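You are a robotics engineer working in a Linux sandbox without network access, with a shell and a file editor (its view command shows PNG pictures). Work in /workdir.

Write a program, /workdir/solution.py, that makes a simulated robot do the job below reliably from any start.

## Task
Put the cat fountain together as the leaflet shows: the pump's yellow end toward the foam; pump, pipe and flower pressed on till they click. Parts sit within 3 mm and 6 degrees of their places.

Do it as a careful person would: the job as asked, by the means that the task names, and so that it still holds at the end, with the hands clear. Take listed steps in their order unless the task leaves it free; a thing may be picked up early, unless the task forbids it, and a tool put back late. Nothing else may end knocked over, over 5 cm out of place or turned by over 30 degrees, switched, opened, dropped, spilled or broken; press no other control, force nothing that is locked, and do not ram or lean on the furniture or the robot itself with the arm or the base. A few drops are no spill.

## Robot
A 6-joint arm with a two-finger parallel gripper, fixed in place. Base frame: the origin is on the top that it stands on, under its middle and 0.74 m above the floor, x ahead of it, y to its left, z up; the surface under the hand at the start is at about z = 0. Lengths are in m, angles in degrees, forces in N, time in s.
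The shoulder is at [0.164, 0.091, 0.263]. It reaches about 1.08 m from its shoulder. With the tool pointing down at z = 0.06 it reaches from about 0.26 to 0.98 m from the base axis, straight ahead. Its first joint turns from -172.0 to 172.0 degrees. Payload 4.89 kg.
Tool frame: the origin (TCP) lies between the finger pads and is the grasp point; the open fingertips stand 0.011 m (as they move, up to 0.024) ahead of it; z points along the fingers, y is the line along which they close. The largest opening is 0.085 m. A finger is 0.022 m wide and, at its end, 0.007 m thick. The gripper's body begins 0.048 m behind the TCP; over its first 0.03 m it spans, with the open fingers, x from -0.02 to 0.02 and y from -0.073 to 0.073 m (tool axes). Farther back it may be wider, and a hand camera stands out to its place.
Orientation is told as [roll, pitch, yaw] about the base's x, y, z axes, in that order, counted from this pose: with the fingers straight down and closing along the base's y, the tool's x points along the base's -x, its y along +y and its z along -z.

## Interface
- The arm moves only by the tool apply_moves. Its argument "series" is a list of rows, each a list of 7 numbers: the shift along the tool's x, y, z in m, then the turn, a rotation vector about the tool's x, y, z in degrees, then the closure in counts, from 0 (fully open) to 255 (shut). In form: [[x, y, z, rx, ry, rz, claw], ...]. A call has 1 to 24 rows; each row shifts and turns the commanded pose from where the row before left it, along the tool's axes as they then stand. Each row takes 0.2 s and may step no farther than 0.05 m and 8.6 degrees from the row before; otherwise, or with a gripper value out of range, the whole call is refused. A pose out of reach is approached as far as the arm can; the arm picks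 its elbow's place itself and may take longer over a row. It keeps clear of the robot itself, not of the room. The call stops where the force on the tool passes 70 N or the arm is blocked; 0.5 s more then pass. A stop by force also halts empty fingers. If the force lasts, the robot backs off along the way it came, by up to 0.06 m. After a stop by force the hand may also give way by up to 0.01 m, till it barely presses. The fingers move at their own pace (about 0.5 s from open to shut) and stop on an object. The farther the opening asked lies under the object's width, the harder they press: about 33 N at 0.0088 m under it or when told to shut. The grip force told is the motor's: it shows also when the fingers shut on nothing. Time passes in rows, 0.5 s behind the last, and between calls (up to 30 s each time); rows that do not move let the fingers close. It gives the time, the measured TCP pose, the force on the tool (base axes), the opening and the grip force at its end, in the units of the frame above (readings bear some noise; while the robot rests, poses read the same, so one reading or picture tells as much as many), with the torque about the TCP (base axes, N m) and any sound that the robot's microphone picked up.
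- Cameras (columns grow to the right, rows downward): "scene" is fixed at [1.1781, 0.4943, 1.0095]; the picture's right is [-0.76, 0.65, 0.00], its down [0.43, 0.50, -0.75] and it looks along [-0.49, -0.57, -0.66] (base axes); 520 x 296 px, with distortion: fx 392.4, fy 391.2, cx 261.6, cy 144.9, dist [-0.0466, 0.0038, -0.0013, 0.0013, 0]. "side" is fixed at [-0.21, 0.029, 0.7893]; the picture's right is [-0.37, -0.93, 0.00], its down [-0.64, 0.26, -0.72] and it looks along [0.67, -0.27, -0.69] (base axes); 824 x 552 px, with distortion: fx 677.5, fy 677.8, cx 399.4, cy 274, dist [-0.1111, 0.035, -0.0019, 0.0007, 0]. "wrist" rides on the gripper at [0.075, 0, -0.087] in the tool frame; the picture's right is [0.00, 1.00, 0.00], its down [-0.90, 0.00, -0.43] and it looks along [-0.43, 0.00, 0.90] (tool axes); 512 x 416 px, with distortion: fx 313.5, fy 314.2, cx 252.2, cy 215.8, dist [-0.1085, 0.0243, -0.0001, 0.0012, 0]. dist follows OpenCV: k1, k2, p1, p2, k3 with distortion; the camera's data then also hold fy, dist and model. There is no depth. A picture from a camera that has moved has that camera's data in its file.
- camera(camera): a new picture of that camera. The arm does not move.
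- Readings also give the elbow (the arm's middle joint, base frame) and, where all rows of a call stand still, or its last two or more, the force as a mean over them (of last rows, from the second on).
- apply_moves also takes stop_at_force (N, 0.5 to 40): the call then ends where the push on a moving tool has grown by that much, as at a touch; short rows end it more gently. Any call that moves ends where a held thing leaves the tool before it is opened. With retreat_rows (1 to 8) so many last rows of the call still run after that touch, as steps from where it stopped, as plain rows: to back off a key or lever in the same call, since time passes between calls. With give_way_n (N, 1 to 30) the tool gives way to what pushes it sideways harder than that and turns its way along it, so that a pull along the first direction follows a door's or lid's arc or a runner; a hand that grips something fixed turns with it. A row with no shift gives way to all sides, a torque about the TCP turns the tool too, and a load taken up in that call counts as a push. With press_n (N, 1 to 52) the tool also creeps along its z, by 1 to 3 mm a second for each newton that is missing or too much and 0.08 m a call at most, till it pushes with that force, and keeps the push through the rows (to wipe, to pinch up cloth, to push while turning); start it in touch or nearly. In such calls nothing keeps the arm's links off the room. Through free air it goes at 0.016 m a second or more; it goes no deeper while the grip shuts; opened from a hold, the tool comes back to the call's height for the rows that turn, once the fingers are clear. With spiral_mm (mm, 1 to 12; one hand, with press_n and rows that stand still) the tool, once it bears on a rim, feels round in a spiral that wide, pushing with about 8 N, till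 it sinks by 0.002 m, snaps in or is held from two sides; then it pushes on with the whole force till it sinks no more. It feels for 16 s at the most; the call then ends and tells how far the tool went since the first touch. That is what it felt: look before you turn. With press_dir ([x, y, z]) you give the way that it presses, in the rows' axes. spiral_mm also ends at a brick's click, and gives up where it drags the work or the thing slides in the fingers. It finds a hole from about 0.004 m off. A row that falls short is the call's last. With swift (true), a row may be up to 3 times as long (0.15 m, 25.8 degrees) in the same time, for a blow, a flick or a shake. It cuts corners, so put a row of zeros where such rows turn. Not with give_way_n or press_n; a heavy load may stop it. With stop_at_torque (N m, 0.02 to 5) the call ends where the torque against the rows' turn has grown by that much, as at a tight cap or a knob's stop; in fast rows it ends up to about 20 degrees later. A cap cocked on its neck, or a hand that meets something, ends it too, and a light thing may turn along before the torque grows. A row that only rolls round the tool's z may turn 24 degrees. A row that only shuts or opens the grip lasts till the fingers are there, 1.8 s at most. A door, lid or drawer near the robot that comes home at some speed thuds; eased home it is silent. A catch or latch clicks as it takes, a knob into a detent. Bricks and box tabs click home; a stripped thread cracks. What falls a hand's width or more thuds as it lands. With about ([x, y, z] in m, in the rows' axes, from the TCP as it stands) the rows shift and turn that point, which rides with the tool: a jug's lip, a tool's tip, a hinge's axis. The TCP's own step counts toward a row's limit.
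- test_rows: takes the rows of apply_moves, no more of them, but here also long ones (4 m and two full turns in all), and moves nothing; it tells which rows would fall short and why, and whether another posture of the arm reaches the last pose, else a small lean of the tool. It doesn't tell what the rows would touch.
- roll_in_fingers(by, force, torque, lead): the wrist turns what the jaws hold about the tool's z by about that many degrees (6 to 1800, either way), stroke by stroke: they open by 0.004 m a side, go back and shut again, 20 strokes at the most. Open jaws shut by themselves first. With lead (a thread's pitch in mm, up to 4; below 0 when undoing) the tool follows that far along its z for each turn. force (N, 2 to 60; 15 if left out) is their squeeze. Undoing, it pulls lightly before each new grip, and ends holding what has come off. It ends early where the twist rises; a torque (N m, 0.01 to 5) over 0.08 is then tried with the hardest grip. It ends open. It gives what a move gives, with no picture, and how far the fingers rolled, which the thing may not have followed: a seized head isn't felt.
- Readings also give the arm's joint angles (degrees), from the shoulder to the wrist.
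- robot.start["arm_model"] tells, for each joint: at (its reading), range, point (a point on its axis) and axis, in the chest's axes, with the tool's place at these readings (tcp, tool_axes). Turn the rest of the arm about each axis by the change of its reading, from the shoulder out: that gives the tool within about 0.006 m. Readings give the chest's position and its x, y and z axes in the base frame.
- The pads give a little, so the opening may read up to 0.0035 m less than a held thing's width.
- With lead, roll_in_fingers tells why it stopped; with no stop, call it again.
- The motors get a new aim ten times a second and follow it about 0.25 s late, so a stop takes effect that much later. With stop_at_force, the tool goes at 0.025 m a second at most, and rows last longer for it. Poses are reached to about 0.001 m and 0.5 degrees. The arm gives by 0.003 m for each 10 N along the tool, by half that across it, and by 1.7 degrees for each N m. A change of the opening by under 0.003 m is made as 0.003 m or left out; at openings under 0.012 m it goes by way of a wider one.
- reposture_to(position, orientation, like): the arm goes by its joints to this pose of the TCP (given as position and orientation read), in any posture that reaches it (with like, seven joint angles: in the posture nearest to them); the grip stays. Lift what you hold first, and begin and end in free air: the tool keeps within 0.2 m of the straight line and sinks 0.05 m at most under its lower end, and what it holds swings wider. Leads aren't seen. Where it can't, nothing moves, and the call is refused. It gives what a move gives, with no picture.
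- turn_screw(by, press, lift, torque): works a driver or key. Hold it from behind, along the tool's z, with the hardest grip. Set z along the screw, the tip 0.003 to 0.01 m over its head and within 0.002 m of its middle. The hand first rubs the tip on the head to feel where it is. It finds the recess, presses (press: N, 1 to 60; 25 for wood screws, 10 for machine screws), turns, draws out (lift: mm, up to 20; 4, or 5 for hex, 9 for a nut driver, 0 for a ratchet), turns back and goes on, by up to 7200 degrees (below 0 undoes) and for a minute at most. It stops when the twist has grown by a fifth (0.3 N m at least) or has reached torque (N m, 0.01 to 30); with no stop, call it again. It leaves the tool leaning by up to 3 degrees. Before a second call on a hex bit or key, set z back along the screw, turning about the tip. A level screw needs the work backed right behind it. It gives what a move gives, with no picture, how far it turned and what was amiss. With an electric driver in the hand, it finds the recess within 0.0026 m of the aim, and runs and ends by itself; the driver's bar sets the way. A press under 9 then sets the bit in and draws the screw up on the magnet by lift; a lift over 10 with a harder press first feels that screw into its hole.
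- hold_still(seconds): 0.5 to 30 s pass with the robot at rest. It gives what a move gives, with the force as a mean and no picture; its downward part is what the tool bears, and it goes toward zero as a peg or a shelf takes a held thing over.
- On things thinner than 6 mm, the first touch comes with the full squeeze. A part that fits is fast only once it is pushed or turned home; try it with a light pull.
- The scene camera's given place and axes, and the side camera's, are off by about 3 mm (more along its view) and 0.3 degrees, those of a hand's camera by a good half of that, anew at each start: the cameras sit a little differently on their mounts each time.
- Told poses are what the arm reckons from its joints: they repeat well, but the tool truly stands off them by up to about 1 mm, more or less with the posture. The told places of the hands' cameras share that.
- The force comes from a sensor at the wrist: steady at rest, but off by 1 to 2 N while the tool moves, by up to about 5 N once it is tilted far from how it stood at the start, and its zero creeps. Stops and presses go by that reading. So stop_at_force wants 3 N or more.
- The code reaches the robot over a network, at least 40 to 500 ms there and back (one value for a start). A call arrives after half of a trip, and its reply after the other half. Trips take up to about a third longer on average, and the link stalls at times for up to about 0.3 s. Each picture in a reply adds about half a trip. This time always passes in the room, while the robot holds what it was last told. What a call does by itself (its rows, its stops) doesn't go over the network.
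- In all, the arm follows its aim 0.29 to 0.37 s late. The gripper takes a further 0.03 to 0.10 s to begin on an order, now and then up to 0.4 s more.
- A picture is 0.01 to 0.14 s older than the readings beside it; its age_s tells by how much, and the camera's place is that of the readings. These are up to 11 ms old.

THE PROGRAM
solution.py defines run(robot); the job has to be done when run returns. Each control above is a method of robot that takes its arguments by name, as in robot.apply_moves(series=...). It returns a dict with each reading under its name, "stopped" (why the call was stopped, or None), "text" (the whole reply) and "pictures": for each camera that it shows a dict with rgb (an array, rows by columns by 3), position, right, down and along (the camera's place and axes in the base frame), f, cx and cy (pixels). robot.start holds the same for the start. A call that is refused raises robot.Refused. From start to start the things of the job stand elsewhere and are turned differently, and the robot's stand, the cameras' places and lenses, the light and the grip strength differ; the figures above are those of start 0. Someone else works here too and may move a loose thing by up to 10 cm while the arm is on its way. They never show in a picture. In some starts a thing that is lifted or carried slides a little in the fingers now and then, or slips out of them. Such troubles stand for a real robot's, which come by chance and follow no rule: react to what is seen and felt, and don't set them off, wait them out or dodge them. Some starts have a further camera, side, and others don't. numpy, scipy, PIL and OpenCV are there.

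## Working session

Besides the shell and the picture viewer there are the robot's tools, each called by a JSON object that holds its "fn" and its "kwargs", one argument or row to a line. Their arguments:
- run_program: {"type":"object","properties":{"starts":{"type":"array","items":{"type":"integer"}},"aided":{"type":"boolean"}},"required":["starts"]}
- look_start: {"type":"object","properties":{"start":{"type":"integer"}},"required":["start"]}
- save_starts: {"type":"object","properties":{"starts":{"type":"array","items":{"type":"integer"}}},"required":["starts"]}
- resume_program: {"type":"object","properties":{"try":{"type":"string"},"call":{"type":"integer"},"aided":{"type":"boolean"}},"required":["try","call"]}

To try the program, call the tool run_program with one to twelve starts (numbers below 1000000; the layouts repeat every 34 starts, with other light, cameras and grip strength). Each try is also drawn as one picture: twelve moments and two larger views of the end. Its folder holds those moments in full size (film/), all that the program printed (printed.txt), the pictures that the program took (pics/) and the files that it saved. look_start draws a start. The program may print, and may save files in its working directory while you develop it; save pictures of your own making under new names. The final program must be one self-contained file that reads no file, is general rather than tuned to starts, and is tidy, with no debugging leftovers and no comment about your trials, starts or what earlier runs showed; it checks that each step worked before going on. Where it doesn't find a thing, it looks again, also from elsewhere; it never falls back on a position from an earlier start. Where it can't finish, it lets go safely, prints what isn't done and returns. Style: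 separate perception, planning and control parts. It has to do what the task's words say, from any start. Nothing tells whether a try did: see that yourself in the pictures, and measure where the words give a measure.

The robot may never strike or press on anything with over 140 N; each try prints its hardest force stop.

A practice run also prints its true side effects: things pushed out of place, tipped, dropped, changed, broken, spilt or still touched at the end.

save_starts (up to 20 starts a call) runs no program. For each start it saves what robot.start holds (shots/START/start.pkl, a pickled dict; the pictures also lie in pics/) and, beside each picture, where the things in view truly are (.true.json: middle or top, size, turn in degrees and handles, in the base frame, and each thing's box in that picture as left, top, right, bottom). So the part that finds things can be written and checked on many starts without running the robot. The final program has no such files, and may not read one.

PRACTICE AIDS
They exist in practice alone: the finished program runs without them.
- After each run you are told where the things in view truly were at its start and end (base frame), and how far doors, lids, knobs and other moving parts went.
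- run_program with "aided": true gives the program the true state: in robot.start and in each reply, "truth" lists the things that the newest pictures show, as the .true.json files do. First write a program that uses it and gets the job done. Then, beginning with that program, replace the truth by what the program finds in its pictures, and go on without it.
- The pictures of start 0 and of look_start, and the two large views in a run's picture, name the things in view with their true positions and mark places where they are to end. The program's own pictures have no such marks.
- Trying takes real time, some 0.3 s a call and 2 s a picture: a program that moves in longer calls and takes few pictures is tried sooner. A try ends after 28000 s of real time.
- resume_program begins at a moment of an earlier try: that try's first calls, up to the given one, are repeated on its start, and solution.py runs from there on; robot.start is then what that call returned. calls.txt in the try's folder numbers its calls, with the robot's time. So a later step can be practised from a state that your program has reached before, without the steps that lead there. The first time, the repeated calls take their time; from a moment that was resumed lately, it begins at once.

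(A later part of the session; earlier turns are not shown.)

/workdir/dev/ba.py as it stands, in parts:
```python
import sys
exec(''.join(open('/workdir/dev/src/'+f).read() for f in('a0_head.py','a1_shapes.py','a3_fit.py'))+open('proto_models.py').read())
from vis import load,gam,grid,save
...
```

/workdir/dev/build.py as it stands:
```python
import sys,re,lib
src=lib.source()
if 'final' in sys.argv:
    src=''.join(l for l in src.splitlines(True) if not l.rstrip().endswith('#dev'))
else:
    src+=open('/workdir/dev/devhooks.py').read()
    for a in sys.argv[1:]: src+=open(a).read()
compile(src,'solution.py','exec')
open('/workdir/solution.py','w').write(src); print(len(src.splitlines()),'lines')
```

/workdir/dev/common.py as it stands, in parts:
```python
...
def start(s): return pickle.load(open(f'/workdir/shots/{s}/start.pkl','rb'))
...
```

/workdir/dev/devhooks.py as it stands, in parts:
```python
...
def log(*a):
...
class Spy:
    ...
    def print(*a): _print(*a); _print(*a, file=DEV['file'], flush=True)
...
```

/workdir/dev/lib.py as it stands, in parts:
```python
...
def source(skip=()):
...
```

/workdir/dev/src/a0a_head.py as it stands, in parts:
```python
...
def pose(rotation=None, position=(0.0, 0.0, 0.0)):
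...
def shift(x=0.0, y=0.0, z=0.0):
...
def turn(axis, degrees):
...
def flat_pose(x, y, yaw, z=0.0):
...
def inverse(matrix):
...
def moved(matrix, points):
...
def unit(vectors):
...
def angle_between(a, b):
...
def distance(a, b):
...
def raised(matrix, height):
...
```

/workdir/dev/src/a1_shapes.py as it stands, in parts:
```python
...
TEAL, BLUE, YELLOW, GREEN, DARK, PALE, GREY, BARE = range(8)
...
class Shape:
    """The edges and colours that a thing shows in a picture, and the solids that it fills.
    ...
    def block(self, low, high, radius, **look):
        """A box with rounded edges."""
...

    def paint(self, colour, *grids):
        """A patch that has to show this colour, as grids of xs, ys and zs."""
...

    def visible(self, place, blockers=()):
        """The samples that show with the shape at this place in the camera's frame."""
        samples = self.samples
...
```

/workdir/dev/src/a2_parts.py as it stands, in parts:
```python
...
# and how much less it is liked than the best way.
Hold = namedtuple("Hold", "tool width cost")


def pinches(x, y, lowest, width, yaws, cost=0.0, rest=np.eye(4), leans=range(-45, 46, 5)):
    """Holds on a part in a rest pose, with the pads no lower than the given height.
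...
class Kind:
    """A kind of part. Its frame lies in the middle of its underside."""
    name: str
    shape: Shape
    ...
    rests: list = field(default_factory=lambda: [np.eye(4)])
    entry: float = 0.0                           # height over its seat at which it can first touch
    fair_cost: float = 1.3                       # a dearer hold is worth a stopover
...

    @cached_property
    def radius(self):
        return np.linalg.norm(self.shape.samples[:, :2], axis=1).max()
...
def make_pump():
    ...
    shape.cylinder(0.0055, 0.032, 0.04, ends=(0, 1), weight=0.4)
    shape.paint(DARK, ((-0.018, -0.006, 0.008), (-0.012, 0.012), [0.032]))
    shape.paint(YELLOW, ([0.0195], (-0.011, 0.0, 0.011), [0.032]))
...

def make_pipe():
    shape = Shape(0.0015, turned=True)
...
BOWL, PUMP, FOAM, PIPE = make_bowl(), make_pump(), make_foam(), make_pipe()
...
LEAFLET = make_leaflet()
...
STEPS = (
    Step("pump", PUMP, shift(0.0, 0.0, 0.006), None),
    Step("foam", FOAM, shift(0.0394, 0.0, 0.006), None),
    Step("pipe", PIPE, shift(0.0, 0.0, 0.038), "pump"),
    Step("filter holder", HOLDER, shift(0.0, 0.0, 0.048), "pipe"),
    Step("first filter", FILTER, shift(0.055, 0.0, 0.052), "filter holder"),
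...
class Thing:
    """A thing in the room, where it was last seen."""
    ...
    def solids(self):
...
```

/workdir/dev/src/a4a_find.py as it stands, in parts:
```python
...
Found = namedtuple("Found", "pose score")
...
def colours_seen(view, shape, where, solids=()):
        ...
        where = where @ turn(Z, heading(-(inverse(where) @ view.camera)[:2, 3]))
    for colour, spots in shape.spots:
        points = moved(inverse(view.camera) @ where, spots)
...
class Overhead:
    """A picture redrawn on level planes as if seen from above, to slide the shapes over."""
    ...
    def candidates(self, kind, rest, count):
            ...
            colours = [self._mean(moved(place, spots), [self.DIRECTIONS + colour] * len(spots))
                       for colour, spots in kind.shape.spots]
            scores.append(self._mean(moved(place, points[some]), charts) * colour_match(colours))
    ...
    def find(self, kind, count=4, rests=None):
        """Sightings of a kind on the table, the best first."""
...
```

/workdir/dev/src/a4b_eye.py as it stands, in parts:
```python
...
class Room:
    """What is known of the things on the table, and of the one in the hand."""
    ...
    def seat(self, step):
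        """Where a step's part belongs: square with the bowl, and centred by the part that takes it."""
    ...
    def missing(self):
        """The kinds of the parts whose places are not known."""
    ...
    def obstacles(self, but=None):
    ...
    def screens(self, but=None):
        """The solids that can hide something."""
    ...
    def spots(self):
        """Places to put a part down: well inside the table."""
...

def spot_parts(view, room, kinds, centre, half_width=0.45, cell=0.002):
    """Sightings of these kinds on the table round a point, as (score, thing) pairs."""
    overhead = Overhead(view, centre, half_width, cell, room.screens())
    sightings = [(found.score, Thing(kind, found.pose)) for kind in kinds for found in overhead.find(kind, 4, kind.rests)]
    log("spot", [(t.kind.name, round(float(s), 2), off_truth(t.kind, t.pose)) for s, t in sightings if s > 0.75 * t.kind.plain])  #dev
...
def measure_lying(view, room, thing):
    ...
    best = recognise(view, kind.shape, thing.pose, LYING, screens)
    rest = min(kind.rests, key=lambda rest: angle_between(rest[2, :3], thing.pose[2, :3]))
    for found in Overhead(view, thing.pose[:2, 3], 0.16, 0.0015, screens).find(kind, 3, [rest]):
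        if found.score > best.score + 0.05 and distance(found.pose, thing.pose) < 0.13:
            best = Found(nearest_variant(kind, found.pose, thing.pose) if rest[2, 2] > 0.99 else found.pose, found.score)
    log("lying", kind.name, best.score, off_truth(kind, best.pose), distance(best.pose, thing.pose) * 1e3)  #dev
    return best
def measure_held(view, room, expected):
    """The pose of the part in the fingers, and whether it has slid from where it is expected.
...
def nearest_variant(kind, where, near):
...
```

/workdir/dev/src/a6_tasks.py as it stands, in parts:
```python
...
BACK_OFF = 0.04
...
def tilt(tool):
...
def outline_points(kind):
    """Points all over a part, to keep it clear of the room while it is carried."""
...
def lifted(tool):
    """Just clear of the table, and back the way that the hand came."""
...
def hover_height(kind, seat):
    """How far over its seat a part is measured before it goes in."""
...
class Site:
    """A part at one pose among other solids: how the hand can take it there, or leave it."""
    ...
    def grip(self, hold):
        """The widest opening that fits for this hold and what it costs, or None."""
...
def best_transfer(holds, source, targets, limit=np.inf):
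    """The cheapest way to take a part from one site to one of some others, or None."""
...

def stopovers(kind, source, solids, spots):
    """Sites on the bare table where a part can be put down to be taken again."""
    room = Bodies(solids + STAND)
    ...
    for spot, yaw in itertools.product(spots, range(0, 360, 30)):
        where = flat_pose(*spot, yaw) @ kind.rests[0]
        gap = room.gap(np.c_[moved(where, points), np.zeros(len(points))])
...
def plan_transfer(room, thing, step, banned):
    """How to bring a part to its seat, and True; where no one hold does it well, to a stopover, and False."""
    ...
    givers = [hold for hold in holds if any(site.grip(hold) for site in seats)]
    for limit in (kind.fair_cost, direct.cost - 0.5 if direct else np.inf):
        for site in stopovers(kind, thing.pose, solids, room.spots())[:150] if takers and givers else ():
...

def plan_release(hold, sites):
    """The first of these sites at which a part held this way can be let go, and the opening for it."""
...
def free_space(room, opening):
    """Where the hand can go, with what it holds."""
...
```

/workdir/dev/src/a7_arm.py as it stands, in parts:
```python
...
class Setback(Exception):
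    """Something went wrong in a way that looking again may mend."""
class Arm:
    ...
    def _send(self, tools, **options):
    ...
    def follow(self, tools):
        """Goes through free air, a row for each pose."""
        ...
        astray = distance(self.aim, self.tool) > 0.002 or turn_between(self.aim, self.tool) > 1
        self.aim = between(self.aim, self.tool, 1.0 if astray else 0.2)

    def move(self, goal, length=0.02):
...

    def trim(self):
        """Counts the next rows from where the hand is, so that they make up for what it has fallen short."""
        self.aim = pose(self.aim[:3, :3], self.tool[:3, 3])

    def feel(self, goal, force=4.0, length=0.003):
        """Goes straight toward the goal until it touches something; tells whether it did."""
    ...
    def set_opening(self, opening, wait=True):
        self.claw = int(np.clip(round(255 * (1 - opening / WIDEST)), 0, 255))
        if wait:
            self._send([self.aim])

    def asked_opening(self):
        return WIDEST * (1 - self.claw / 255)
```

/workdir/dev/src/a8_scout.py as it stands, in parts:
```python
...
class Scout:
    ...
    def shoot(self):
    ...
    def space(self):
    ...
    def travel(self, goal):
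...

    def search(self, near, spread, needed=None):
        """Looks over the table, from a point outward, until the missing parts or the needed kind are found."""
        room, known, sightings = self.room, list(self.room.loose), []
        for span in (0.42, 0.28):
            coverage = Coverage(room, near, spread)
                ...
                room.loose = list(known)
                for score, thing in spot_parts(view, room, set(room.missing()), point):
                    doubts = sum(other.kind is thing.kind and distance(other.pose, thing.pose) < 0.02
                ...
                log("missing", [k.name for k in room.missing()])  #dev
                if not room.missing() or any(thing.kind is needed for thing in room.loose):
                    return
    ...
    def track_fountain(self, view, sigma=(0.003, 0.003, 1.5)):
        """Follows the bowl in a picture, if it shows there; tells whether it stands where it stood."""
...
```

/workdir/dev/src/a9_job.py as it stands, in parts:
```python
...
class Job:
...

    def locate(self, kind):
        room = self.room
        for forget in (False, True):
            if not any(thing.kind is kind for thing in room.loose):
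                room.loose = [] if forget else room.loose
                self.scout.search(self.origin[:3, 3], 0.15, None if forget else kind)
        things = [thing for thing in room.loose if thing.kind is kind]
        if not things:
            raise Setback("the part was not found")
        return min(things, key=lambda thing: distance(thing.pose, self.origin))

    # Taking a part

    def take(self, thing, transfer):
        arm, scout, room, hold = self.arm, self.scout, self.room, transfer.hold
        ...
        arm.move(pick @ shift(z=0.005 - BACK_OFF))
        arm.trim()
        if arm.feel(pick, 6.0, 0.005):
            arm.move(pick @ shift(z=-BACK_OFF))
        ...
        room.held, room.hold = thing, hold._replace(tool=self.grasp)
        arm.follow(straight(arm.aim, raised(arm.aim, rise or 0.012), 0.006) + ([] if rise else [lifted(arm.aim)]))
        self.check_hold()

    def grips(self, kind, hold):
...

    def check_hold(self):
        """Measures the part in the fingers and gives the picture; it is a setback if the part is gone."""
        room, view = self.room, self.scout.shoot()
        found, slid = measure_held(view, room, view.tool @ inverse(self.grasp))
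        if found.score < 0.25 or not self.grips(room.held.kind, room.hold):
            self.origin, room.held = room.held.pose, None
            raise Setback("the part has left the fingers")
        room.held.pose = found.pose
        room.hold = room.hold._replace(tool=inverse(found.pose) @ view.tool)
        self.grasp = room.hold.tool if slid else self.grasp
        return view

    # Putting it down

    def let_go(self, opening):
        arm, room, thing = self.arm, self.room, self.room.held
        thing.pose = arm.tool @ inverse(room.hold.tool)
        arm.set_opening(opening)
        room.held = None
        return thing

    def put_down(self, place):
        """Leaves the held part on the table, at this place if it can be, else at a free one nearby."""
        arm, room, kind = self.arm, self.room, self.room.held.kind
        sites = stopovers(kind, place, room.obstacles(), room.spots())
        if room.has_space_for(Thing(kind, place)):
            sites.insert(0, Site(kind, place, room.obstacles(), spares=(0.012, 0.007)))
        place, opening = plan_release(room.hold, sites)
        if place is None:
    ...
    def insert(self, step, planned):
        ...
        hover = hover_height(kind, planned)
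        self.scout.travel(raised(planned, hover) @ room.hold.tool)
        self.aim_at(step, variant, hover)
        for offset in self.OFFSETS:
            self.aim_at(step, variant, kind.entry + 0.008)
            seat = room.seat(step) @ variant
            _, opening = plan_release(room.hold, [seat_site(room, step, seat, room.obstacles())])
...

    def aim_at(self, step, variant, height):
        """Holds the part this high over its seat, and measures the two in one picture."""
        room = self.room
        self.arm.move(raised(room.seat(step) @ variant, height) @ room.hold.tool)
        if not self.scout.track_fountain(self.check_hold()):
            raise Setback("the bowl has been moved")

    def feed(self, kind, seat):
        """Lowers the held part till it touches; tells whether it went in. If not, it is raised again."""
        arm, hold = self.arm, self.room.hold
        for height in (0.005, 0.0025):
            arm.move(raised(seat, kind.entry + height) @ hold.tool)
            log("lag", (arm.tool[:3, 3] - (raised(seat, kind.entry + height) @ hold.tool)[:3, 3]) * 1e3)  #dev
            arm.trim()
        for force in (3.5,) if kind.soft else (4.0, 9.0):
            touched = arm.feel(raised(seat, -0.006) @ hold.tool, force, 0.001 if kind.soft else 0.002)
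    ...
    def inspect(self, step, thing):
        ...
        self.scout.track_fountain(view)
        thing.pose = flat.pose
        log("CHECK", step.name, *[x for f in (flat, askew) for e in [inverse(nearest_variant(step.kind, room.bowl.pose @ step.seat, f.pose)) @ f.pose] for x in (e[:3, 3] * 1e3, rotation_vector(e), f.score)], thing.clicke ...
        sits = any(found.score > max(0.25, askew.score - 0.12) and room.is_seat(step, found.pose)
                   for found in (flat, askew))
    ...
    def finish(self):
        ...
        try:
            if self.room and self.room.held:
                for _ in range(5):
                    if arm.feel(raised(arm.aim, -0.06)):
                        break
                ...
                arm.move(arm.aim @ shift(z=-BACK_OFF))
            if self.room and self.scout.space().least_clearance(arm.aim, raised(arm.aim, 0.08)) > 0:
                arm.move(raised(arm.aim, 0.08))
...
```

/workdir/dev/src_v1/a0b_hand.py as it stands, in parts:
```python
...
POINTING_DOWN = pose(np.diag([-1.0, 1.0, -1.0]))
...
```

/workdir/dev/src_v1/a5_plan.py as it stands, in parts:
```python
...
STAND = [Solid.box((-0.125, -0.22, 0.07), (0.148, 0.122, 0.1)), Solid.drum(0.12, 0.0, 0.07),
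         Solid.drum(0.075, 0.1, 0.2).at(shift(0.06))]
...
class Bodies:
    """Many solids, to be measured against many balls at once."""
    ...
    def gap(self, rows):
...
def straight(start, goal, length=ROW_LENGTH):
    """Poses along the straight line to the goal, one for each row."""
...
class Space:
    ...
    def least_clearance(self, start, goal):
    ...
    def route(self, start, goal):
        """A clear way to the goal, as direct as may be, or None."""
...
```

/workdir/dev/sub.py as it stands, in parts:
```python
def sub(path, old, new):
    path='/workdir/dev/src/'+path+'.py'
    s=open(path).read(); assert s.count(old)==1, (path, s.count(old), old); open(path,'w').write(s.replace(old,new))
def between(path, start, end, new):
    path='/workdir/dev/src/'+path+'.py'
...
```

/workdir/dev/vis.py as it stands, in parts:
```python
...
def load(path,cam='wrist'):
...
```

```bash
cd /workdir/dev; python3 - <<'E'
from sub import *
# patches with a side
between('a1_shapes','    def paint(','    def visible','''    def paint(self, colour, *grids, side=None):
        """A patch that has to show this colour, as grids of xs, ys and zs; on a side, only while that is up."""
        self.spots.append((colour, np.array([point for grid in grids for point in itertools.product(*grid)]), side))

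    def patches(self, where):
        return [(colour, points) for colour, points, side in self.spots if side is None or where[2, :3] @ side > 0.7]

''')
sub('a4a_find','for colour, spots in shape.spots:','for colour, spots in shape.patches(where):')
sub('a4a_find','for colour, spots in kind.shape.spots]','for colour, spots in kind.shape.patches(rest)]')
between('a2_parts','    shape.paint(DARK, ((-0.018','def make_pipe','''    shape.paint(DARK, ((-0.018, -0.006, 0.008), (-0.012, 0.012), [0.032]), side=Z)
    shape.paint(YELLOW, ([0.0195], (-0.011, 0.0, 0.011), [0.032]), side=Z)
    for sign, colour in ((-1, DARK), (1, YELLOW)):
        shape.paint(DARK, ((-0.018, -0.006, 0.008), [sign * 0.018], (0.006, 0.026)), side=sign * Y)
        shape.paint(YELLOW, ([0.0195], [sign * 0.018], (0.007, 0.016, 0.025)), side=sign * Y)
        shape.paint(colour, ([sign * 0.024], (-0.011, 0.011), (0.007, 0.025)), side=sign * X)
    holds = pinches(0, 0, 0.013, 0.036, (0, 180)) + pinches(0, 0, 0.013, 0.048, (90, 270), cost=0.3)
    tumbles = [shift(z=height) @ turn(axis, angle) @ shift(z=-0.016)
               for axis, height in ((X, 0.018), (Y, 0.024)) for angle in (-90, 90)]
    holds += [hold for rest, width, yaw in zip(tumbles, (0.048, 0.048, 0.036, 0.036), (90, 90, 0, 0))
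              for hold in pinches(0, 0, 0.008, width, (yaw, yaw + 180), 2.0, rest, SLANTS)]
    return Kind("pump", shape, 360, holds, tumbles=tumbles, entry=0.008, knob=0.04, plain=0.3)


def foam_shape(thickness=0.018, width=0.036):
    shape = Shape(0.0015)
    shape.block((-thickness / 2, -width / 2, 0.0), (thickness / 2, width / 2, 0.028), 0.0018)
    shape.paint(BLUE, ((-0.004, 0.004), (-0.011, 0.0, 0.011), (0.009, 0.019)))
    return shape


def make_foam():
    holds = pinches(0, 0, 0.013, 0.036, (0, 180)) + pinches(0, 0, 0.013, 0.018, (90, 270), cost=0.3)
    tumbles = [shift(z=height) @ turn(axis, angle) @ shift(z=-0.014)
               for axis, height in ((Y, 0.009), (X, 0.018)) for angle in (-90, 90)]
    holds += [hold for rest, width, yaw in zip(tumbles, (0.036, 0.036, 0.018, 0.018), (0, 0, 90, 90))
              for hold in pinches(*moved(rest, 0.02 * Z)[:2], 0.003, width, (yaw, yaw + 180), 2.0, rest, SLANTS)]
    return Kind("foam", foam_shape(), 180, holds, tumbles=tumbles, entry=0.008, soft=True, plain=0.3)


''')
sub('a2_parts','''Hold = namedtuple("Hold", "tool width cost")
''','''Hold = namedtuple("Hold", "tool width cost")
SLANTS = (-55, -45, -35, 35, 45, 55)
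''')
sub('a2_parts','''    entry: float = 0.0  ''','''    tumbles: list = field(default_factory=list)  # further rest poses, which it may take if it falls
    entry: float = 0.0  ''')
sub('a4b_eye','''def spot_parts(view, room, kinds, centre, half_width=0.45, cell=0.002):
    """Sightings of these kinds on the table round a point, as (score, thing) pairs."""
    overhead = Overhead(view, centre, half_width, cell, room.screens())
    sightings = [(found.score, Thing(kind, found.pose)) for kind in kinds for found in overhead.find(kind, 4, kind.rests)]''','''def spot_parts(view, room, centre, lost=None):
    """Sightings of the missing parts round a point, as (score, thing) pairs. A lost one may have tumbled."""
    overhead = Overhead(view, centre, 0.45, 0.002, room.screens())
    sightings = [(found.score, Thing(kind, found.pose)) for kind in set(room.missing())
                 for found in overhead.find(kind, 4, kind.rests + (kind.tumbles if kind is lost else []))]''')
sub('a4b_eye','''    rest = min(kind.rests, key=lambda rest: angle_between(rest[2, :3], thing.pose[2, :3]))
    for found in Overhead(view, thing.pose[:2, 3], 0.16, 0.0015, screens).find(kind, 3, [rest]):
        if found.score > best.score + 0.05 and distance(found.pose, thing.pose) < 0.13:
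            best = Found(nearest_variant(kind, found.pose, thing.pose) if rest[2, 2] > 0.99 else found.pose, found.score)
''','''    rests = sorted(kind.rests + kind.tumbles, key=lambda rest: angle_between(rest[2, :3], thing.pose[2, :3]))
    overhead = Overhead(view, thing.pose[:2, 3], 0.16, 0.0015, screens)
    for found in overhead.find(kind, 3, rests if best.score < 0.5 else rests[:1]):
        if found.score > best.score + 0.05 and distance(found.pose, thing.pose) < 0.13:
            best = Found(nearest_variant(kind, found.pose, thing.pose), found.score)
''')
sub('a7_arm','''    def trim(self):
        """Counts the next rows from where the hand is, so that they make up for what it has fallen short."""
        self.aim = pose(self.aim[:3, :3], self.tool[:3, 3])

''','')
sub('a7_arm','1.0 if astray else 0.2)','1.0 if astray else 0.3)')
sub('a7_arm','''    def asked_opening(self):''','''    def wait(self):
        self._send([self.aim])

    def asked_opening(self):''')
sub('a7_arm','''        if wait:
            self._send([self.aim])

    def wait''','''        if wait:
            self.wait()

    def wait''')
sub('a8_scout','''    def search(self, near, spread, needed=None):
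        """Looks over the table, from a point outward, until the missing parts or the needed kind are found."""''','''    def search(self, near, spread, lost=None):
        """Looks over the table, from a point outward, until a lost kind, or else all that is missing, is found."""''')
sub('a8_scout','spot_parts(view, room, set(room.missing()), point)','spot_parts(view, room, point, lost)')
sub('a8_scout','if not room.missing() or any(thing.kind is needed for thing in room.loose):','if not room.missing() or (lost and lost not in room.missing()):')
sub('a8_scout','for span in (0.42, 0.28):','for span in (0.28, 0.36) if lost else (0.42, 0.28):')
between('a9_job','    def locate(self','    # Taking a part','''    def locate(self, kind):
        """The nearest part of a kind. If none is found, the whole table is looked over afresh."""
        room = self.room
        if kind in room.missing():
            self.scout.search(self.origin[:3, 3], 0.15, kind)
        if not any(thing.kind is kind for thing in room.loose):
            room.loose = []
            self.scout.search(self.origin[:3, 3], 0.5)
        things = [thing for thing in room.loose if thing.kind is kind]
        if not things:
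            raise Setback("the part was not found")
        return min(things, key=lambda thing: distance(thing.pose, self.origin))

''')
sub('a9_job','''        arm.trim()
        if arm.feel(pick''','''        if arm.feel(pick''')
sub('a9_job','''        arm.follow(straight(arm.aim, raised(arm.aim, rise or 0.012), 0.006) + ([] if rise else [lifted(arm.aim)]))
        self.check_hold()
''','''        arm.follow(plan_lift(scout.space(), arm.aim, rise))
        self.check_hold()
''')
sub('a6_tasks','''def plan_release(''','''def plan_lift(space, tool, rise):
    """The way up from a pick: out of the bowl, or, where there is room, above all that lies about."""
    if rise:
        return straight(tool, raised(tool, rise), 0.006)
    tops = [raised(lifted(tool), height) for height in (0.045, 0.025)]
    top = next((top for top in tops if space.least_clearance(lifted(tool), top) > 0.004), None)
    way = straight(tool, raised(tool, 0.012), 0.006) + [lifted(tool)]
    return way if top is None else way + straight(lifted(tool), top, 0.025)


def plan_release(''')
between('a9_job','    def check_hold','    # Putting it down','''    def check_hold(self):
        """Measures the part in the fingers and gives the picture; it is a setback if the part is gone."""
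        room, view = self.room, self.scout.shoot()
        found, slid = measure_held(view, room, view.tool @ inverse(self.grasp))
        if slid or found.score < 0.25:
            self.arm.wait()
        if not self.grips(room.held.kind, room.hold):
            self.origin = room.held.pose
            self.abandon()
            raise Setback("the part has left the fingers")
        if found.score >= 0.25:
            room.held.pose = found.pose
            room.hold = room.hold._replace(tool=inverse(found.pose) @ view.tool)
            self.grasp = room.hold.tool if slid else self.grasp
        return view

    def abandon(self):
        """Gives up the held part. What is still between the fingers is first lowered on to what is beneath it."""
        arm, room = self.arm, self.room
        room.held = None
        if arm.opening > arm.asked_opening() + 0.002:
            for _ in range(8):
                if arm.feel(raised(arm.aim, -0.04)):
                    break
            arm.set_opening(arm.opening + 0.012)
        arm.move(arm.aim @ shift(z=-BACK_OFF))

''')
sub('a9_job','''        self.scout.travel(raised(planned, hover) @ room.hold.tool)
        self.aim_at(step, variant, hover)
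''','''        self.scout.travel(plan_peek(self.scout.space(), kind, raised(planned, hover) @ room.hold.tool))
        self.check_both()
        self.aim_at(step, variant, hover)
''')
sub('a9_job','''        self.arm.move(raised(room.seat(step) @ variant, height) @ room.hold.tool)
        if not self.scout.track_fountain(self.check_hold()):
            raise Setback("the bowl has been moved")
''','''        self.arm.move(raised(room.seat(step) @ variant, height) @ room.hold.tool)
        self.check_both()

    def check_both(self):
        """Measures the held part and the bowl in one picture."""
        if not self.scout.track_fountain(self.check_hold()):
            raise Setback("the bowl has been moved")
''')
sub('a9_job','''        self.check_both()
        self.aim_at(step, variant, hover)
''','''        self.check_both()
''')
sub('a9_job','''        """Holds the part this high over its seat, and measures the two in one picture."""
        room = self.room
        self.arm.move(raised(room.seat(step) @ variant, height) @ room.hold.tool)
        self.check_both()

''','XXX')
sub('a9_job','    def aim_at(self, step, variant, height):\nXXX','')
sub('a9_job','''            self.aim_at(step, variant, kind.entry + 0.008)
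''','''            arm.move(raised(room.seat(step) @ variant, kind.entry + 0.008) @ room.hold.tool)
            self.check_both()
''')
sub('a9_job','''        self.check_both()
        for offset''','''        self.check_both()
        arm.move(raised(room.seat(step) @ variant, hover) @ room.hold.tool)
        for offset''')
sub('a6_tasks','''def plan_release(''','''def plan_peek(space, kind, tool):
    """A wide part hides the bowl from the camera, unless it is held a little aside."""
    aside = shift(*(-0.016 * unit(tool[:3, 0] * (1, 1, 0)))) @ tool
    return aside if kind.radius > 0.09 and space.least_clearance(aside, tool) > 0.003 else tool


def plan_release(''')
sub('a9_job','''        for height in (0.005, 0.0025):
            arm.move(raised(seat, kind.entry + height) @ hold.tool)
            log("lag", (arm.tool[:3, 3] - (raised(seat, kind.entry + height) @ hold.tool)[:3, 3]) * 1e3)  #dev
            arm.trim()
''','''        arm.move(raised(seat, kind.entry + 0.003) @ hold.tool)
''')
sub('a9_job','''        thing.pose = flat.pose
        log("CHECK"''','''        thing.pose = nearest_variant(step.kind, flat.pose, room.bowl.pose)
        log("CHECK"''')
sub('a9_job','max(0.25, askew.score - 0.12)','max(0.25, 0.7 * askew.score)')
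between('a9_job','            if self.room and self.room.held:\n                for _','            if self.room and self.scout','''            if self.room and self.room.held:
                self.abandon()
''')
E
python3 build.py; sed -n '/def insert/,/def inspect/p' src/a9_job.py
```

```text
1967 lines
    def insert(self, step, planned):
        """Carries the held part over its seat, feeds it in, lets go and looks at the result."""
        arm, room, kind = self.arm, self.room, step.kind
        variant = inverse(room.seat(step)) @ planned
        hover = hover_height(kind, planned)
        self.scout.travel(plan_peek(self.scout.space(), kind, raised(planned, hover) @ room.hold.tool))
        self.check_both()
        arm.move(raised(room.seat(step) @ variant, hover) @ room.hold.tool)
        for offset in self.OFFSETS:
            arm.move(raised(room.seat(step) @ variant, kind.entry + 0.008) @ room.hold.tool)
            self.check_both()
            seat = room.seat(step) @ variant
            _, opening = plan_release(room.hold, [seat_site(room, step, seat, room.obstacles())])
            if opening is None:
                raise Setback("the part cannot go in as it is held")
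            clicks = arm.clicks
            if self.feed(kind, seat @ shift(*offset)):
                break
        else:
            raise Setback("the part does not go in")
        if kind.knob and arm.clicks == clicks and tilt(arm.aim) < 15:
            arm.press_till_click(38.0, 0.004)
        thing = self.let_go(opening)
        thing.clicked = arm.clicks > clicks
        room.loose.append(thing)
        arm.move(arm.aim @ shift(z=-BACK_OFF), 0.015)
        self.inspect(step, thing)

    def check_both(self):
        """Measures the held part and the bowl in one picture."""
        if not self.scout.track_fountain(self.check_hold()):
            raise Setback("the bowl has been moved")

    def feed(self, kind, seat):
        """Lowers the held part till it touches; tells whether it went in. If not, it is raised again."""
        arm, hold = self.arm, self.room.hold
        arm.move(raised(seat, kind.entry + 0.003) @ hold.tool)
        for force in (3.5,) if kind.soft else (4.0, 9.0):
            touched = arm.feel(raised(seat, -0.006) @ hold.tool, force, 0.001 if kind.soft else 0.002)
            error = inverse(seat) @ arm.tool @ inverse(hold.tool)
            log("touch", kind.name, error[:3, 3] * 1e3, rotation_vector(error), arm.force, touched)  #dev
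            if touched and error[2, 3] < self.SEATED:
                return True
        arm.move(raised(seat, kind.entry + 0.008) @ hold.tool, 0.01)
        return False

    def inspect(self, step, thing):
```

```bash
cd /workdir/dev; cat t_plan.py; cat lib.py
```

```text
import lib,sys; exec(lib.source()); exec(open('t_dbg.py').read().split('from common')[0].split('\n',1)[1])
from common import *
import time,pickle
L=pickle.load(open('leaflets.pkl','rb'))
for s in (map(int,sys.argv[1:]) if len(sys.argv)>1 else range(34)):
    T=[t for t in things(s,globals()) if t.kind is not LEAFLET]; bowl=[t for t in T if t.kind is BOWL][0]
    fixed=[x.at(L[s],0.012) for x in LEAFLET.shape.solids]+[Solid.box((-3,.08,0),(3,1,3)).at(L[s]),Solid.box((-3,-3,0),(-.72,1,3)).at(L[s])]
    hull=spatial.Delaunay([t.pose[:2,3] for t in T]); g=np.array(list(itertools.product(np.arange(-.2,1.1,.05),np.arange(-1,1,.05)))); spots=g[hull.find_simplex(g)>=0]
    loose=[t for t in T if t is not bowl]; placed=[bowl]; out=[]; t0=time.time()
    for st in STEPS:
        th=[t for t in loose if t.kind is st.kind][0]; loose.remove(th)
        solids=fixed+[x.at(t.pose,0.004) for t in loose for x in t.kind.shape.solids]+[x for t in placed for x in t.solids()]
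        o=st.kind.name+':'
        for _ in range(3):
            tr,final=plan_transfer(th,bowl.pose@st.seat,solids,spots)
            if tr is None:
                for h in th.kind.holds[:50]:
                    sp=Space(solids,h.width+.007); t=th.pose@h.tool
                    if sp.clearance(t)>0: print('   ',round(tilt(t)),why(sp,t),sp.clearance(t@shift(z=-.04)),sp.clearance(raised(t,.03)))
                o+='NONE'; break
            a,b=th.pose@tr.hold.tool,tr.target@tr.hold.tool
            load=moved(inverse(tr.hold.tool),outline_points(th.kind))
            r=Space(solids,tr.hold.width,load).route(lifted(a),(raised(b,hover_height(th.kind,tr.target)) if final else lifted(b)))
            d=start(s); T0=pose(Rotation.from_euler('xyz',d['orientation'],degrees=True).as_matrix(),d['position'])@POINTING_DOWN
            r0=Space(solids+th.solids(),tr.opening).route(T0,a@shift(z=-BACK_OFF))
            if tr.cost>(0.45 if th.kind is not PIPE else 3.6) or not final or r is None or r0 is None: o+=f"{tr.cost:.1f}({tilt(a):.0f}/{tilt(b):.0f} w{tr.hold.width*1e3:.0f}+{(tr.opening-tr.hold.width)*1e3:.0f})"+('' if r else 'NOROUTE')+('' if r0 else 'NOROUTE0')
            if r is None:
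                sp=Space(solids,tr.hold.width,load)
                for e in (lifted(a),(raised(b,hover_height(th.kind,tr.target)) if final else lifted(b))): print('   ',e[:3,3].round(3),why(sp,e),[round(sp.clearance(v),3) for v in detours(e)])
            if r0 is None:
                sp=Space(solids+th.solids(),tr.opening)
                for e in (T0,a@shift(z=-BACK_OFF)): print('   0',e[:3,3].round(3),why(sp,e),[round(sp.clearance(v),3) for v in detours(e)])
            if final: break
            o+='>>'; th.pose=tr.target
        if o[-1]!=':': out.append(o)
        placed.append(Thing(st.kind,bowl.pose@st.seat))
    print(s,' '.join(out),round(time.time()-t0),flush=True)
import glob,os
def source(skip=()):
    return ''.join(open(f).read() for f in sorted(glob.glob('/workdir/dev/src/a*.py')) if os.path.basename(f)[:2] not in skip)
```

```bash
cd /workdir/dev; cat > t_plan.py <<'E'
import lib,sys; A=sys.argv; exec(lib.source()); log=lambda *a:None
from common import *
import time,pickle
L=pickle.load(open('leaflets.pkl','rb')); mode=A[1]; rng=np.random.default_rng(int(A[2]))
for s in (map(int,A[3:]) if len(A)>3 else range(34)):
    T=[t for t in things(s,globals()) if t.kind is not LEAFLET]; bowl=[t for t in T if t.kind is BOWL][0]
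    room=Room(bowl,Thing(LEAFLET,L[s])); room.loose=[t for t in T if t is not bowl]; out=[]; t0=time.time()
    d=start(s); T0=pose(Rotation.from_euler('xyz',d['orientation'],degrees=True).as_matrix(),d['position'])@POINTING_DOWN
    for st in STEPS:
        th=[t for t in room.loose if t.kind is st.kind][0]; o=st.kind.name+':'
        if mode=='tumble' and th.kind.tumbles:
            i=rng.integers(4); th.pose=flat_pose(*th.pose[:2,3],rng.uniform(0,360))@th.kind.tumbles[i]; o+=f't{i} '
        if mode=='move':
            room.loose.remove(th)
            for _ in range(100):
                a=rng.uniform(0,6.28); p=shift(*(rng.uniform(.04,.1)*np.array([np.cos(a),np.sin(a)]),)[0]); c=shift(*th.pose[:2,3])
                w=p@c@turn(Z,rng.uniform(-25,25))@inverse(c)@th.pose; pts=moved(w,outline_points(th.kind))*(1,1,0)+.003*Z
                if Bodies(STAND+room.obstacles()).gap(np.c_[pts,np.zeros(len(pts))])>.012 and (inverse(room.leaflet.pose)@w)[1,3]>-.62: th.pose=w; break
            room.loose.append(th)
        if mode!='tumble' or th.kind.tumbles:
          for _ in range(4):
            tr,final=plan_transfer(room,th,st,[])
            if tr is None: o+='NONE'; break
            a,b=th.pose@tr.hold.tool,tr.target@tr.hold.tool
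            r0=free_space(room,tr.opening).route(T0,a@shift(z=-BACK_OFF))
            room.loose.remove(th); room.held,room.hold=th,tr.hold; sp=free_space(room,0); up=plan_lift(sp,a,None)[-1]
            r=sp.route(up,(plan_peek(sp,th.kind,raised(b,hover_height(th.kind,tr.target))) if final else lifted(b)))
            room.held=None; room.loose.append(th)
            if tr.cost>(0.8 if th.kind is not PIPE else 3.6) or not final or r is None or r0 is None: o+=f"{tr.cost:.1f}({tilt(a):.0f}/{tilt(b):.0f})"+('' if r else 'NOROUTE')+('' if r0 else 'NOROUTE0')
            if final: break
            o+='>>'; th.pose=tr.target
        if o[-1]!=':': out.append(o)
        room.loose.remove(th); room.seated[st.name]=Thing(st.kind,bowl.pose@st.seat)
    print(s,' '.join(out),round(time.time()-t0),flush=True)
E
export OMP_NUM_THREADS=1 OPENBLAS_NUM_THREADS=1; (timeout 560 python3 t_plan.py tumble 0 > tumble.txt 2>&1 &) ; timeout 560 python3 t_plan.py move 0 > move.txt 2>&1; sleep 5; cat tumble.txt move.txt
```

```text
0 pump:t3 2.6(45/45)>> foam:t2 2.8(45/45)>> 7
1 pump:t0 3.0(45/45)>> foam:t0 NONE 25
2 pump:t2 NONE foam:t2 3.1(55/35)>> 25
3 pump:t2 2.6(45/45)>> foam:t3 NONE 45
4 pump:t1 NONE foam:t3 NONE 78
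5 pump:t3 3.0(55/35)>> foam:t0 NONE 46
6 pump:t0 2.8(55/35)>> foam:t1 NONE 4
7 pump:t0 NONE foam:t0 5.1(45/45)>> 40
8 pump:t1 NONE foam:t2 3.1(45/45)>> 37
9 pump:t3 NONE foam:t3 3.2(45/45)>> 37
10 pump:t3 2.7(45/45)>> foam:t2 2.8(55/35)>> 5
11 pump:t2 NONE foam:t2 2.9(45/45)>> 4
0 pipe:NONE 10
1  8
2  6
3  7
4 pump:1.0(20/20) 7
5 foam:1.1(25/25) 7
6 pipe:0.1(0/0)>> dish:1.6(20/20)>> flower:2.1(40/40)>> 33
7 pipe:1.2(7/7)>> 12
8  7
9  8
10  9
11  7
12 pipe:0.4(15/15)>> 13
13 foam:0.9(20/20) 9
14 filter:NONE 10
15  7
16 pipe:0.3(0/0)>> holder:1.1(30/30) 12
17  12
18  8
19 foam:NONE pipe:2.2(14/14)>> 12
20 pipe:NONE 9
21  11
22 filter:NONE 7
23 pipe:0.5(5/5)>> 13
24 pump:0.8(25/25)>> 10
25 pipe:NONE 8
26 pump:NONE filter:1.1(15/15) flower:3.2(45/45)>> 17
27  7
28 foam:1.1(25/25)>> 13
29 foam:0.4(5/5)>> dish:1.5(20/20)>> 29
30 foam:5.0(45/45)>> pipe:0.3(0/0)>> 14
31  8
32 pipe:0.1(0/0)>> 16
33 pipe:0.2(0/0)>> 13
```

```bash
cd /workdir/dev; cat t_dbg.py | head -30; python3 - <<'E'
s=open('t_plan.py').read()
s=s.replace("if tr is None: o+='NONE'; break","""if tr is None:
                src=Site(th.kind,th.pose,room.obstacles(th)); pts=moved(th.pose,outline_points(th.kind)); pts=np.c_[pts,np.zeros(len(pts))]
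                near=sorted((round(Bodies(x.solids()).gap(pts)*1e3),x.kind.name) for x in room.loose+[bowl,room.leaflet] if x is not th)[:2]
                o+=f'NONE[takers {sum(bool(src.grip(h)) for h in th.kind.holds)} at {th.pose[:2,3].round(2)} stand {Bodies(STAND).gap(pts)*1e3:.0f} {near}]'; break""")
s=s.replace("    T=[t for","    rng=np.random.default_rng([int(A[2]),s])\n    T=[t for")
open('t_plan.py','w').write(s)
E
export OMP_NUM_THREADS=1 OPENBLAS_NUM_THREADS=1; (timeout 560 python3 t_plan.py move 1 > move1.txt 2>&1 &) ; timeout 560 python3 t_plan.py move 0 > move.txt 2>&1; sleep 20; cat move.txt move1.txt | grep -E "NONE|NOROUTE"
```

```text
import lib,sys; exec(lib.source())
def why(sp,tool):
    joints=joints_for(tool)
    if joints is None: return 'no ik'
    _, near, middle, far = posture(joints)
    hand = np.c_[moved(tool, sp.hand[:, :3]), sp.hand[:, 3]]; outer=np.vstack([hand,far]); th=hand[:,3]>0
    return np.round(joints),dict(self=round((spatial.distance.cdist(outer[:, :3], near[:, :3]) - outer[:, 3:] - near[:, 3]).min(),3),stand=round(sp.STAND.gap(outer),3),pole=round(sp.POLE.gap(np.vstack([outer,middle,near])),3),room=round(sp.room.gap(hand),3),arm=round(sp.room.gap(np.vstack([far,middle])),3))
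from common import *
for s,k in ((0,PIPE),(19,FOAM),(19,PIPE)):
    t=[t for t in things(s,globals()) if t.kind is k][0]
    for h in k.holds[::2]:
        w=why(Space([],h.width+.007),t.pose@h.tool)
        if w!='no ik' and min(w[1].values())>-0.01: print(s,k.name,h.width,round(tilt(t.pose@h.tool)),*w)
0 pipe:NONE[takers 0 at [ 0.07 -0.16] stand 47 [(131, 'holder'), (195, 'filter')]] 16
11 dish:NONE[takers 0 at [ 0.98 -0.54] stand 735 [(177, 'leaflet'), (196, 'bowl')]] 16
22 filter:NONE[takers 0 at [ 0.51 -0.87] stand 606 [(32, 'filter'), (53, 'leaflet')]] 7
26 pump:NONE[takers 0 at [ 0.94 -0.5 ] stand 767 [(69, 'dish'), (165, 'leaflet')]] 12
0 pipe:NONE[takers 0 at [ 0.05 -0.21] stand 47 [(131, 'holder'), (204, 'flower')]] 15
21 pipe:NONE[takers 0 at [ 0.1  -0.24] stand 13 [(101, 'holder'), (220, 'flower')]] 9
26 pump:NONE[takers 0 at [ 0.87 -0.55] stand 703 [(99, 'leaflet'), (114, 'dish')]] filter:NONE[takers 0 at [ 0.55 -0.25] stand 348 [(18, 'bowl'), (98, 'dish')]] 8
```

```bash
cd /workdir/dev; python3 - <<'E'
from sub import *
sub('a2_parts','SLANTS = (-55, -45, -35, 35, 45, 55)','SLANTS = (-55, -45, -35, -15, 0, 15, 35, 45, 55)')
sub('a2_parts','''    @cached_property
    def radius(self):''','''    def rests_like(self, where):
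        """All rest poses, the one most like this pose first."""
        return sorted(self.rests + self.tumbles, key=lambda rest: angle_between(rest[2, :3], where[2, :3]))

    @cached_property
    def radius(self):''')
sub('a4b_eye','''    rests = sorted(kind.rests + kind.tumbles, key=lambda rest: angle_between(rest[2, :3], thing.pose[2, :3]))
''','''    rests = kind.rests_like(thing.pose)
''')
sub('a6_tasks','''def stopovers(kind, source, solids, spots):
    """Sites on the bare table where a part can be put down to be taken again."""''','''def stopovers(kind, rest, source, solids, spots):
    """Sites on the bare table where a part can be put down in this rest pose, the handiest first."""''')
sub('a6_tasks','flat_pose(*spot, yaw) @ kind.rests[0]','flat_pose(*spot, yaw) @ rest')
between('a6_tasks','    for limit in (kind.fair_cost','def plan_lift','''    sites = stopovers(kind, kind.rests[0], thing.pose, solids, room.spots())[:150] if takers and givers else []
    for limit, site in itertools.product((kind.fair_cost, direct.cost - 0.5 if direct else np.inf), sites):
        first = best_transfer(givers, site, seats, limit) and best_transfer(takers, source, [site])
        if first:
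            return first, False
    if sites and not direct:
        # A tumbled part needs room to be set upright, so it is first moved as it lies.
        for site in stopovers(kind, kind.rests_like(thing.pose)[0], thing.pose, solids, room.spots())[:60]:
            first = best_transfer(holds, site, sites[:24]) and best_transfer(takers, source, [site])
            if first:
                return first, False
    return direct, True


''')
sub('a9_job','sites = stopovers(kind, place, room.obstacles(), room.spots())','sites = stopovers(kind, kind.rests_like(place)[0], place, room.obstacles(), room.spots())')
E
export OMP_NUM_THREADS=1 OPENBLAS_NUM_THREADS=1; (timeout 500 python3 t_plan.py tumble 0 17 18 19 20 21 22 23 24 25 26 27 28 > tumble1.txt 2>&1 &) ; timeout 500 python3 t_plan.py tumble 0 0 1 2 3 4 5 6 7 8 9 10 11 > tumble.txt 2>&1; sleep 20; cat tumble.txt tumble1.txt
```

```text
0 pump:t3 2.6(45/45)>> foam:t2 2.8(45/45)>> 7
1 pump:t2 2.6(45/45)>> foam:t3 2.2(0/0)>>2.8(50/40)>> 20
2 pump:t3 2.5(15/15)>>2.5(60/30)>> foam:t0 4.6(55/35)>> 22
3 pump:t2 2.5(45/45)>> foam:t3 2.2(0/0)>>2.9(45/45)>> 30
4 pump:t1 2.4(15/15)>>2.9(55/35)>> foam:t3 2.9(55/35)>> 23
5 pump:t2 2.1(0/0)>>2.5(55/35)>> foam:t1 NONE[takers 0 at [0.35 0.9 ] stand 769 [(141, 'dish'), (217, 'bowl')]] 24
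6 pump:t1 2.3(0/0)>>3.0(50/40)>> foam:t1 4.7(55/35)>> 25
7 pump:t3 2.2(0/0)>>2.8(55/35)>> foam:t0 NONE[takers 0 at [ 0.7  -0.27] stand 529 [(14, 'bowl'), (29, 'dish')]] 23
8 pump:t1 3.4(50/40)>> foam:t3 2.7(55/35)>> 6
9 pump:t1 2.2(0/0)>>2.9(50/40)>> foam:t2 3.3(45/45)>> 25
10 pump:t1 2.8(55/35)>> foam:t1 2.1(0/0)>>4.5(55/35)>> 36
11 pump:t0 2.1(0/0)>>3.0(65/25)>> foam:t2 3.3(45/45)>> 23
17 pump:t0 3.2(55/35)>> foam:t1 2.0(0/0)>>5.1(35/55)>> 33
18 pump:t1 3.1(55/35)>> foam:t3 2.7(55/35)>> 5
19 pump:t1 2.3(0/0)>>2.7(55/35)>> foam:t0 NONE[takers 0 at [ 0.17 -0.24] stand 54 [(130, 'dish'), (196, 'bowl')]] 20
20 pump:t3 2.1(0/0)>>2.9(50/40)>> foam:t3 2.8(50/40)>> 23
21 pump:t3 2.1(0/0)>>2.5(60/30)>> foam:t1 5.1(45/45)>> 17
22 pump:t3 2.2(0/0)>>2.5(55/35)>> foam:t1 4.9(45/45)>> 24
23 pump:t2 NONE[takers 0 at [0.95 0.4 ] stand 787 [(76, 'foam'), (182, 'leaflet')]] foam:t2 2.9(55/35)>> 5
24 pump:t2 2.5(55/35)>> foam:t1 2.1(0/0)>>4.7(55/35)>> 18
25 pump:t0 2.8(50/40)>> foam:t1 2.4(0/0)>>5.0(35/55)>> 31
26 pump:t1 NONE[takers 0 at [ 0.86 -0.48] stand 676 [(48, 'dish'), (74, 'leaflet')]] foam:t3 2.1(0/0)>>3.0(45/45)>> 37
27 pump:t1 2.9(55/35)>> foam:t3 2.8(55/35)>> 5
28 pump:t1 2.2(0/0)>>2.9(55/35)>> foam:t3 NONE[takers 0 at [ 0.94 -0.45] stand 794 [(69, 'dish'), (237, 'leaflet')]] 23
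```

```bash
cd /workdir/dev; python3 build.py
```

```text
1977 lines
```

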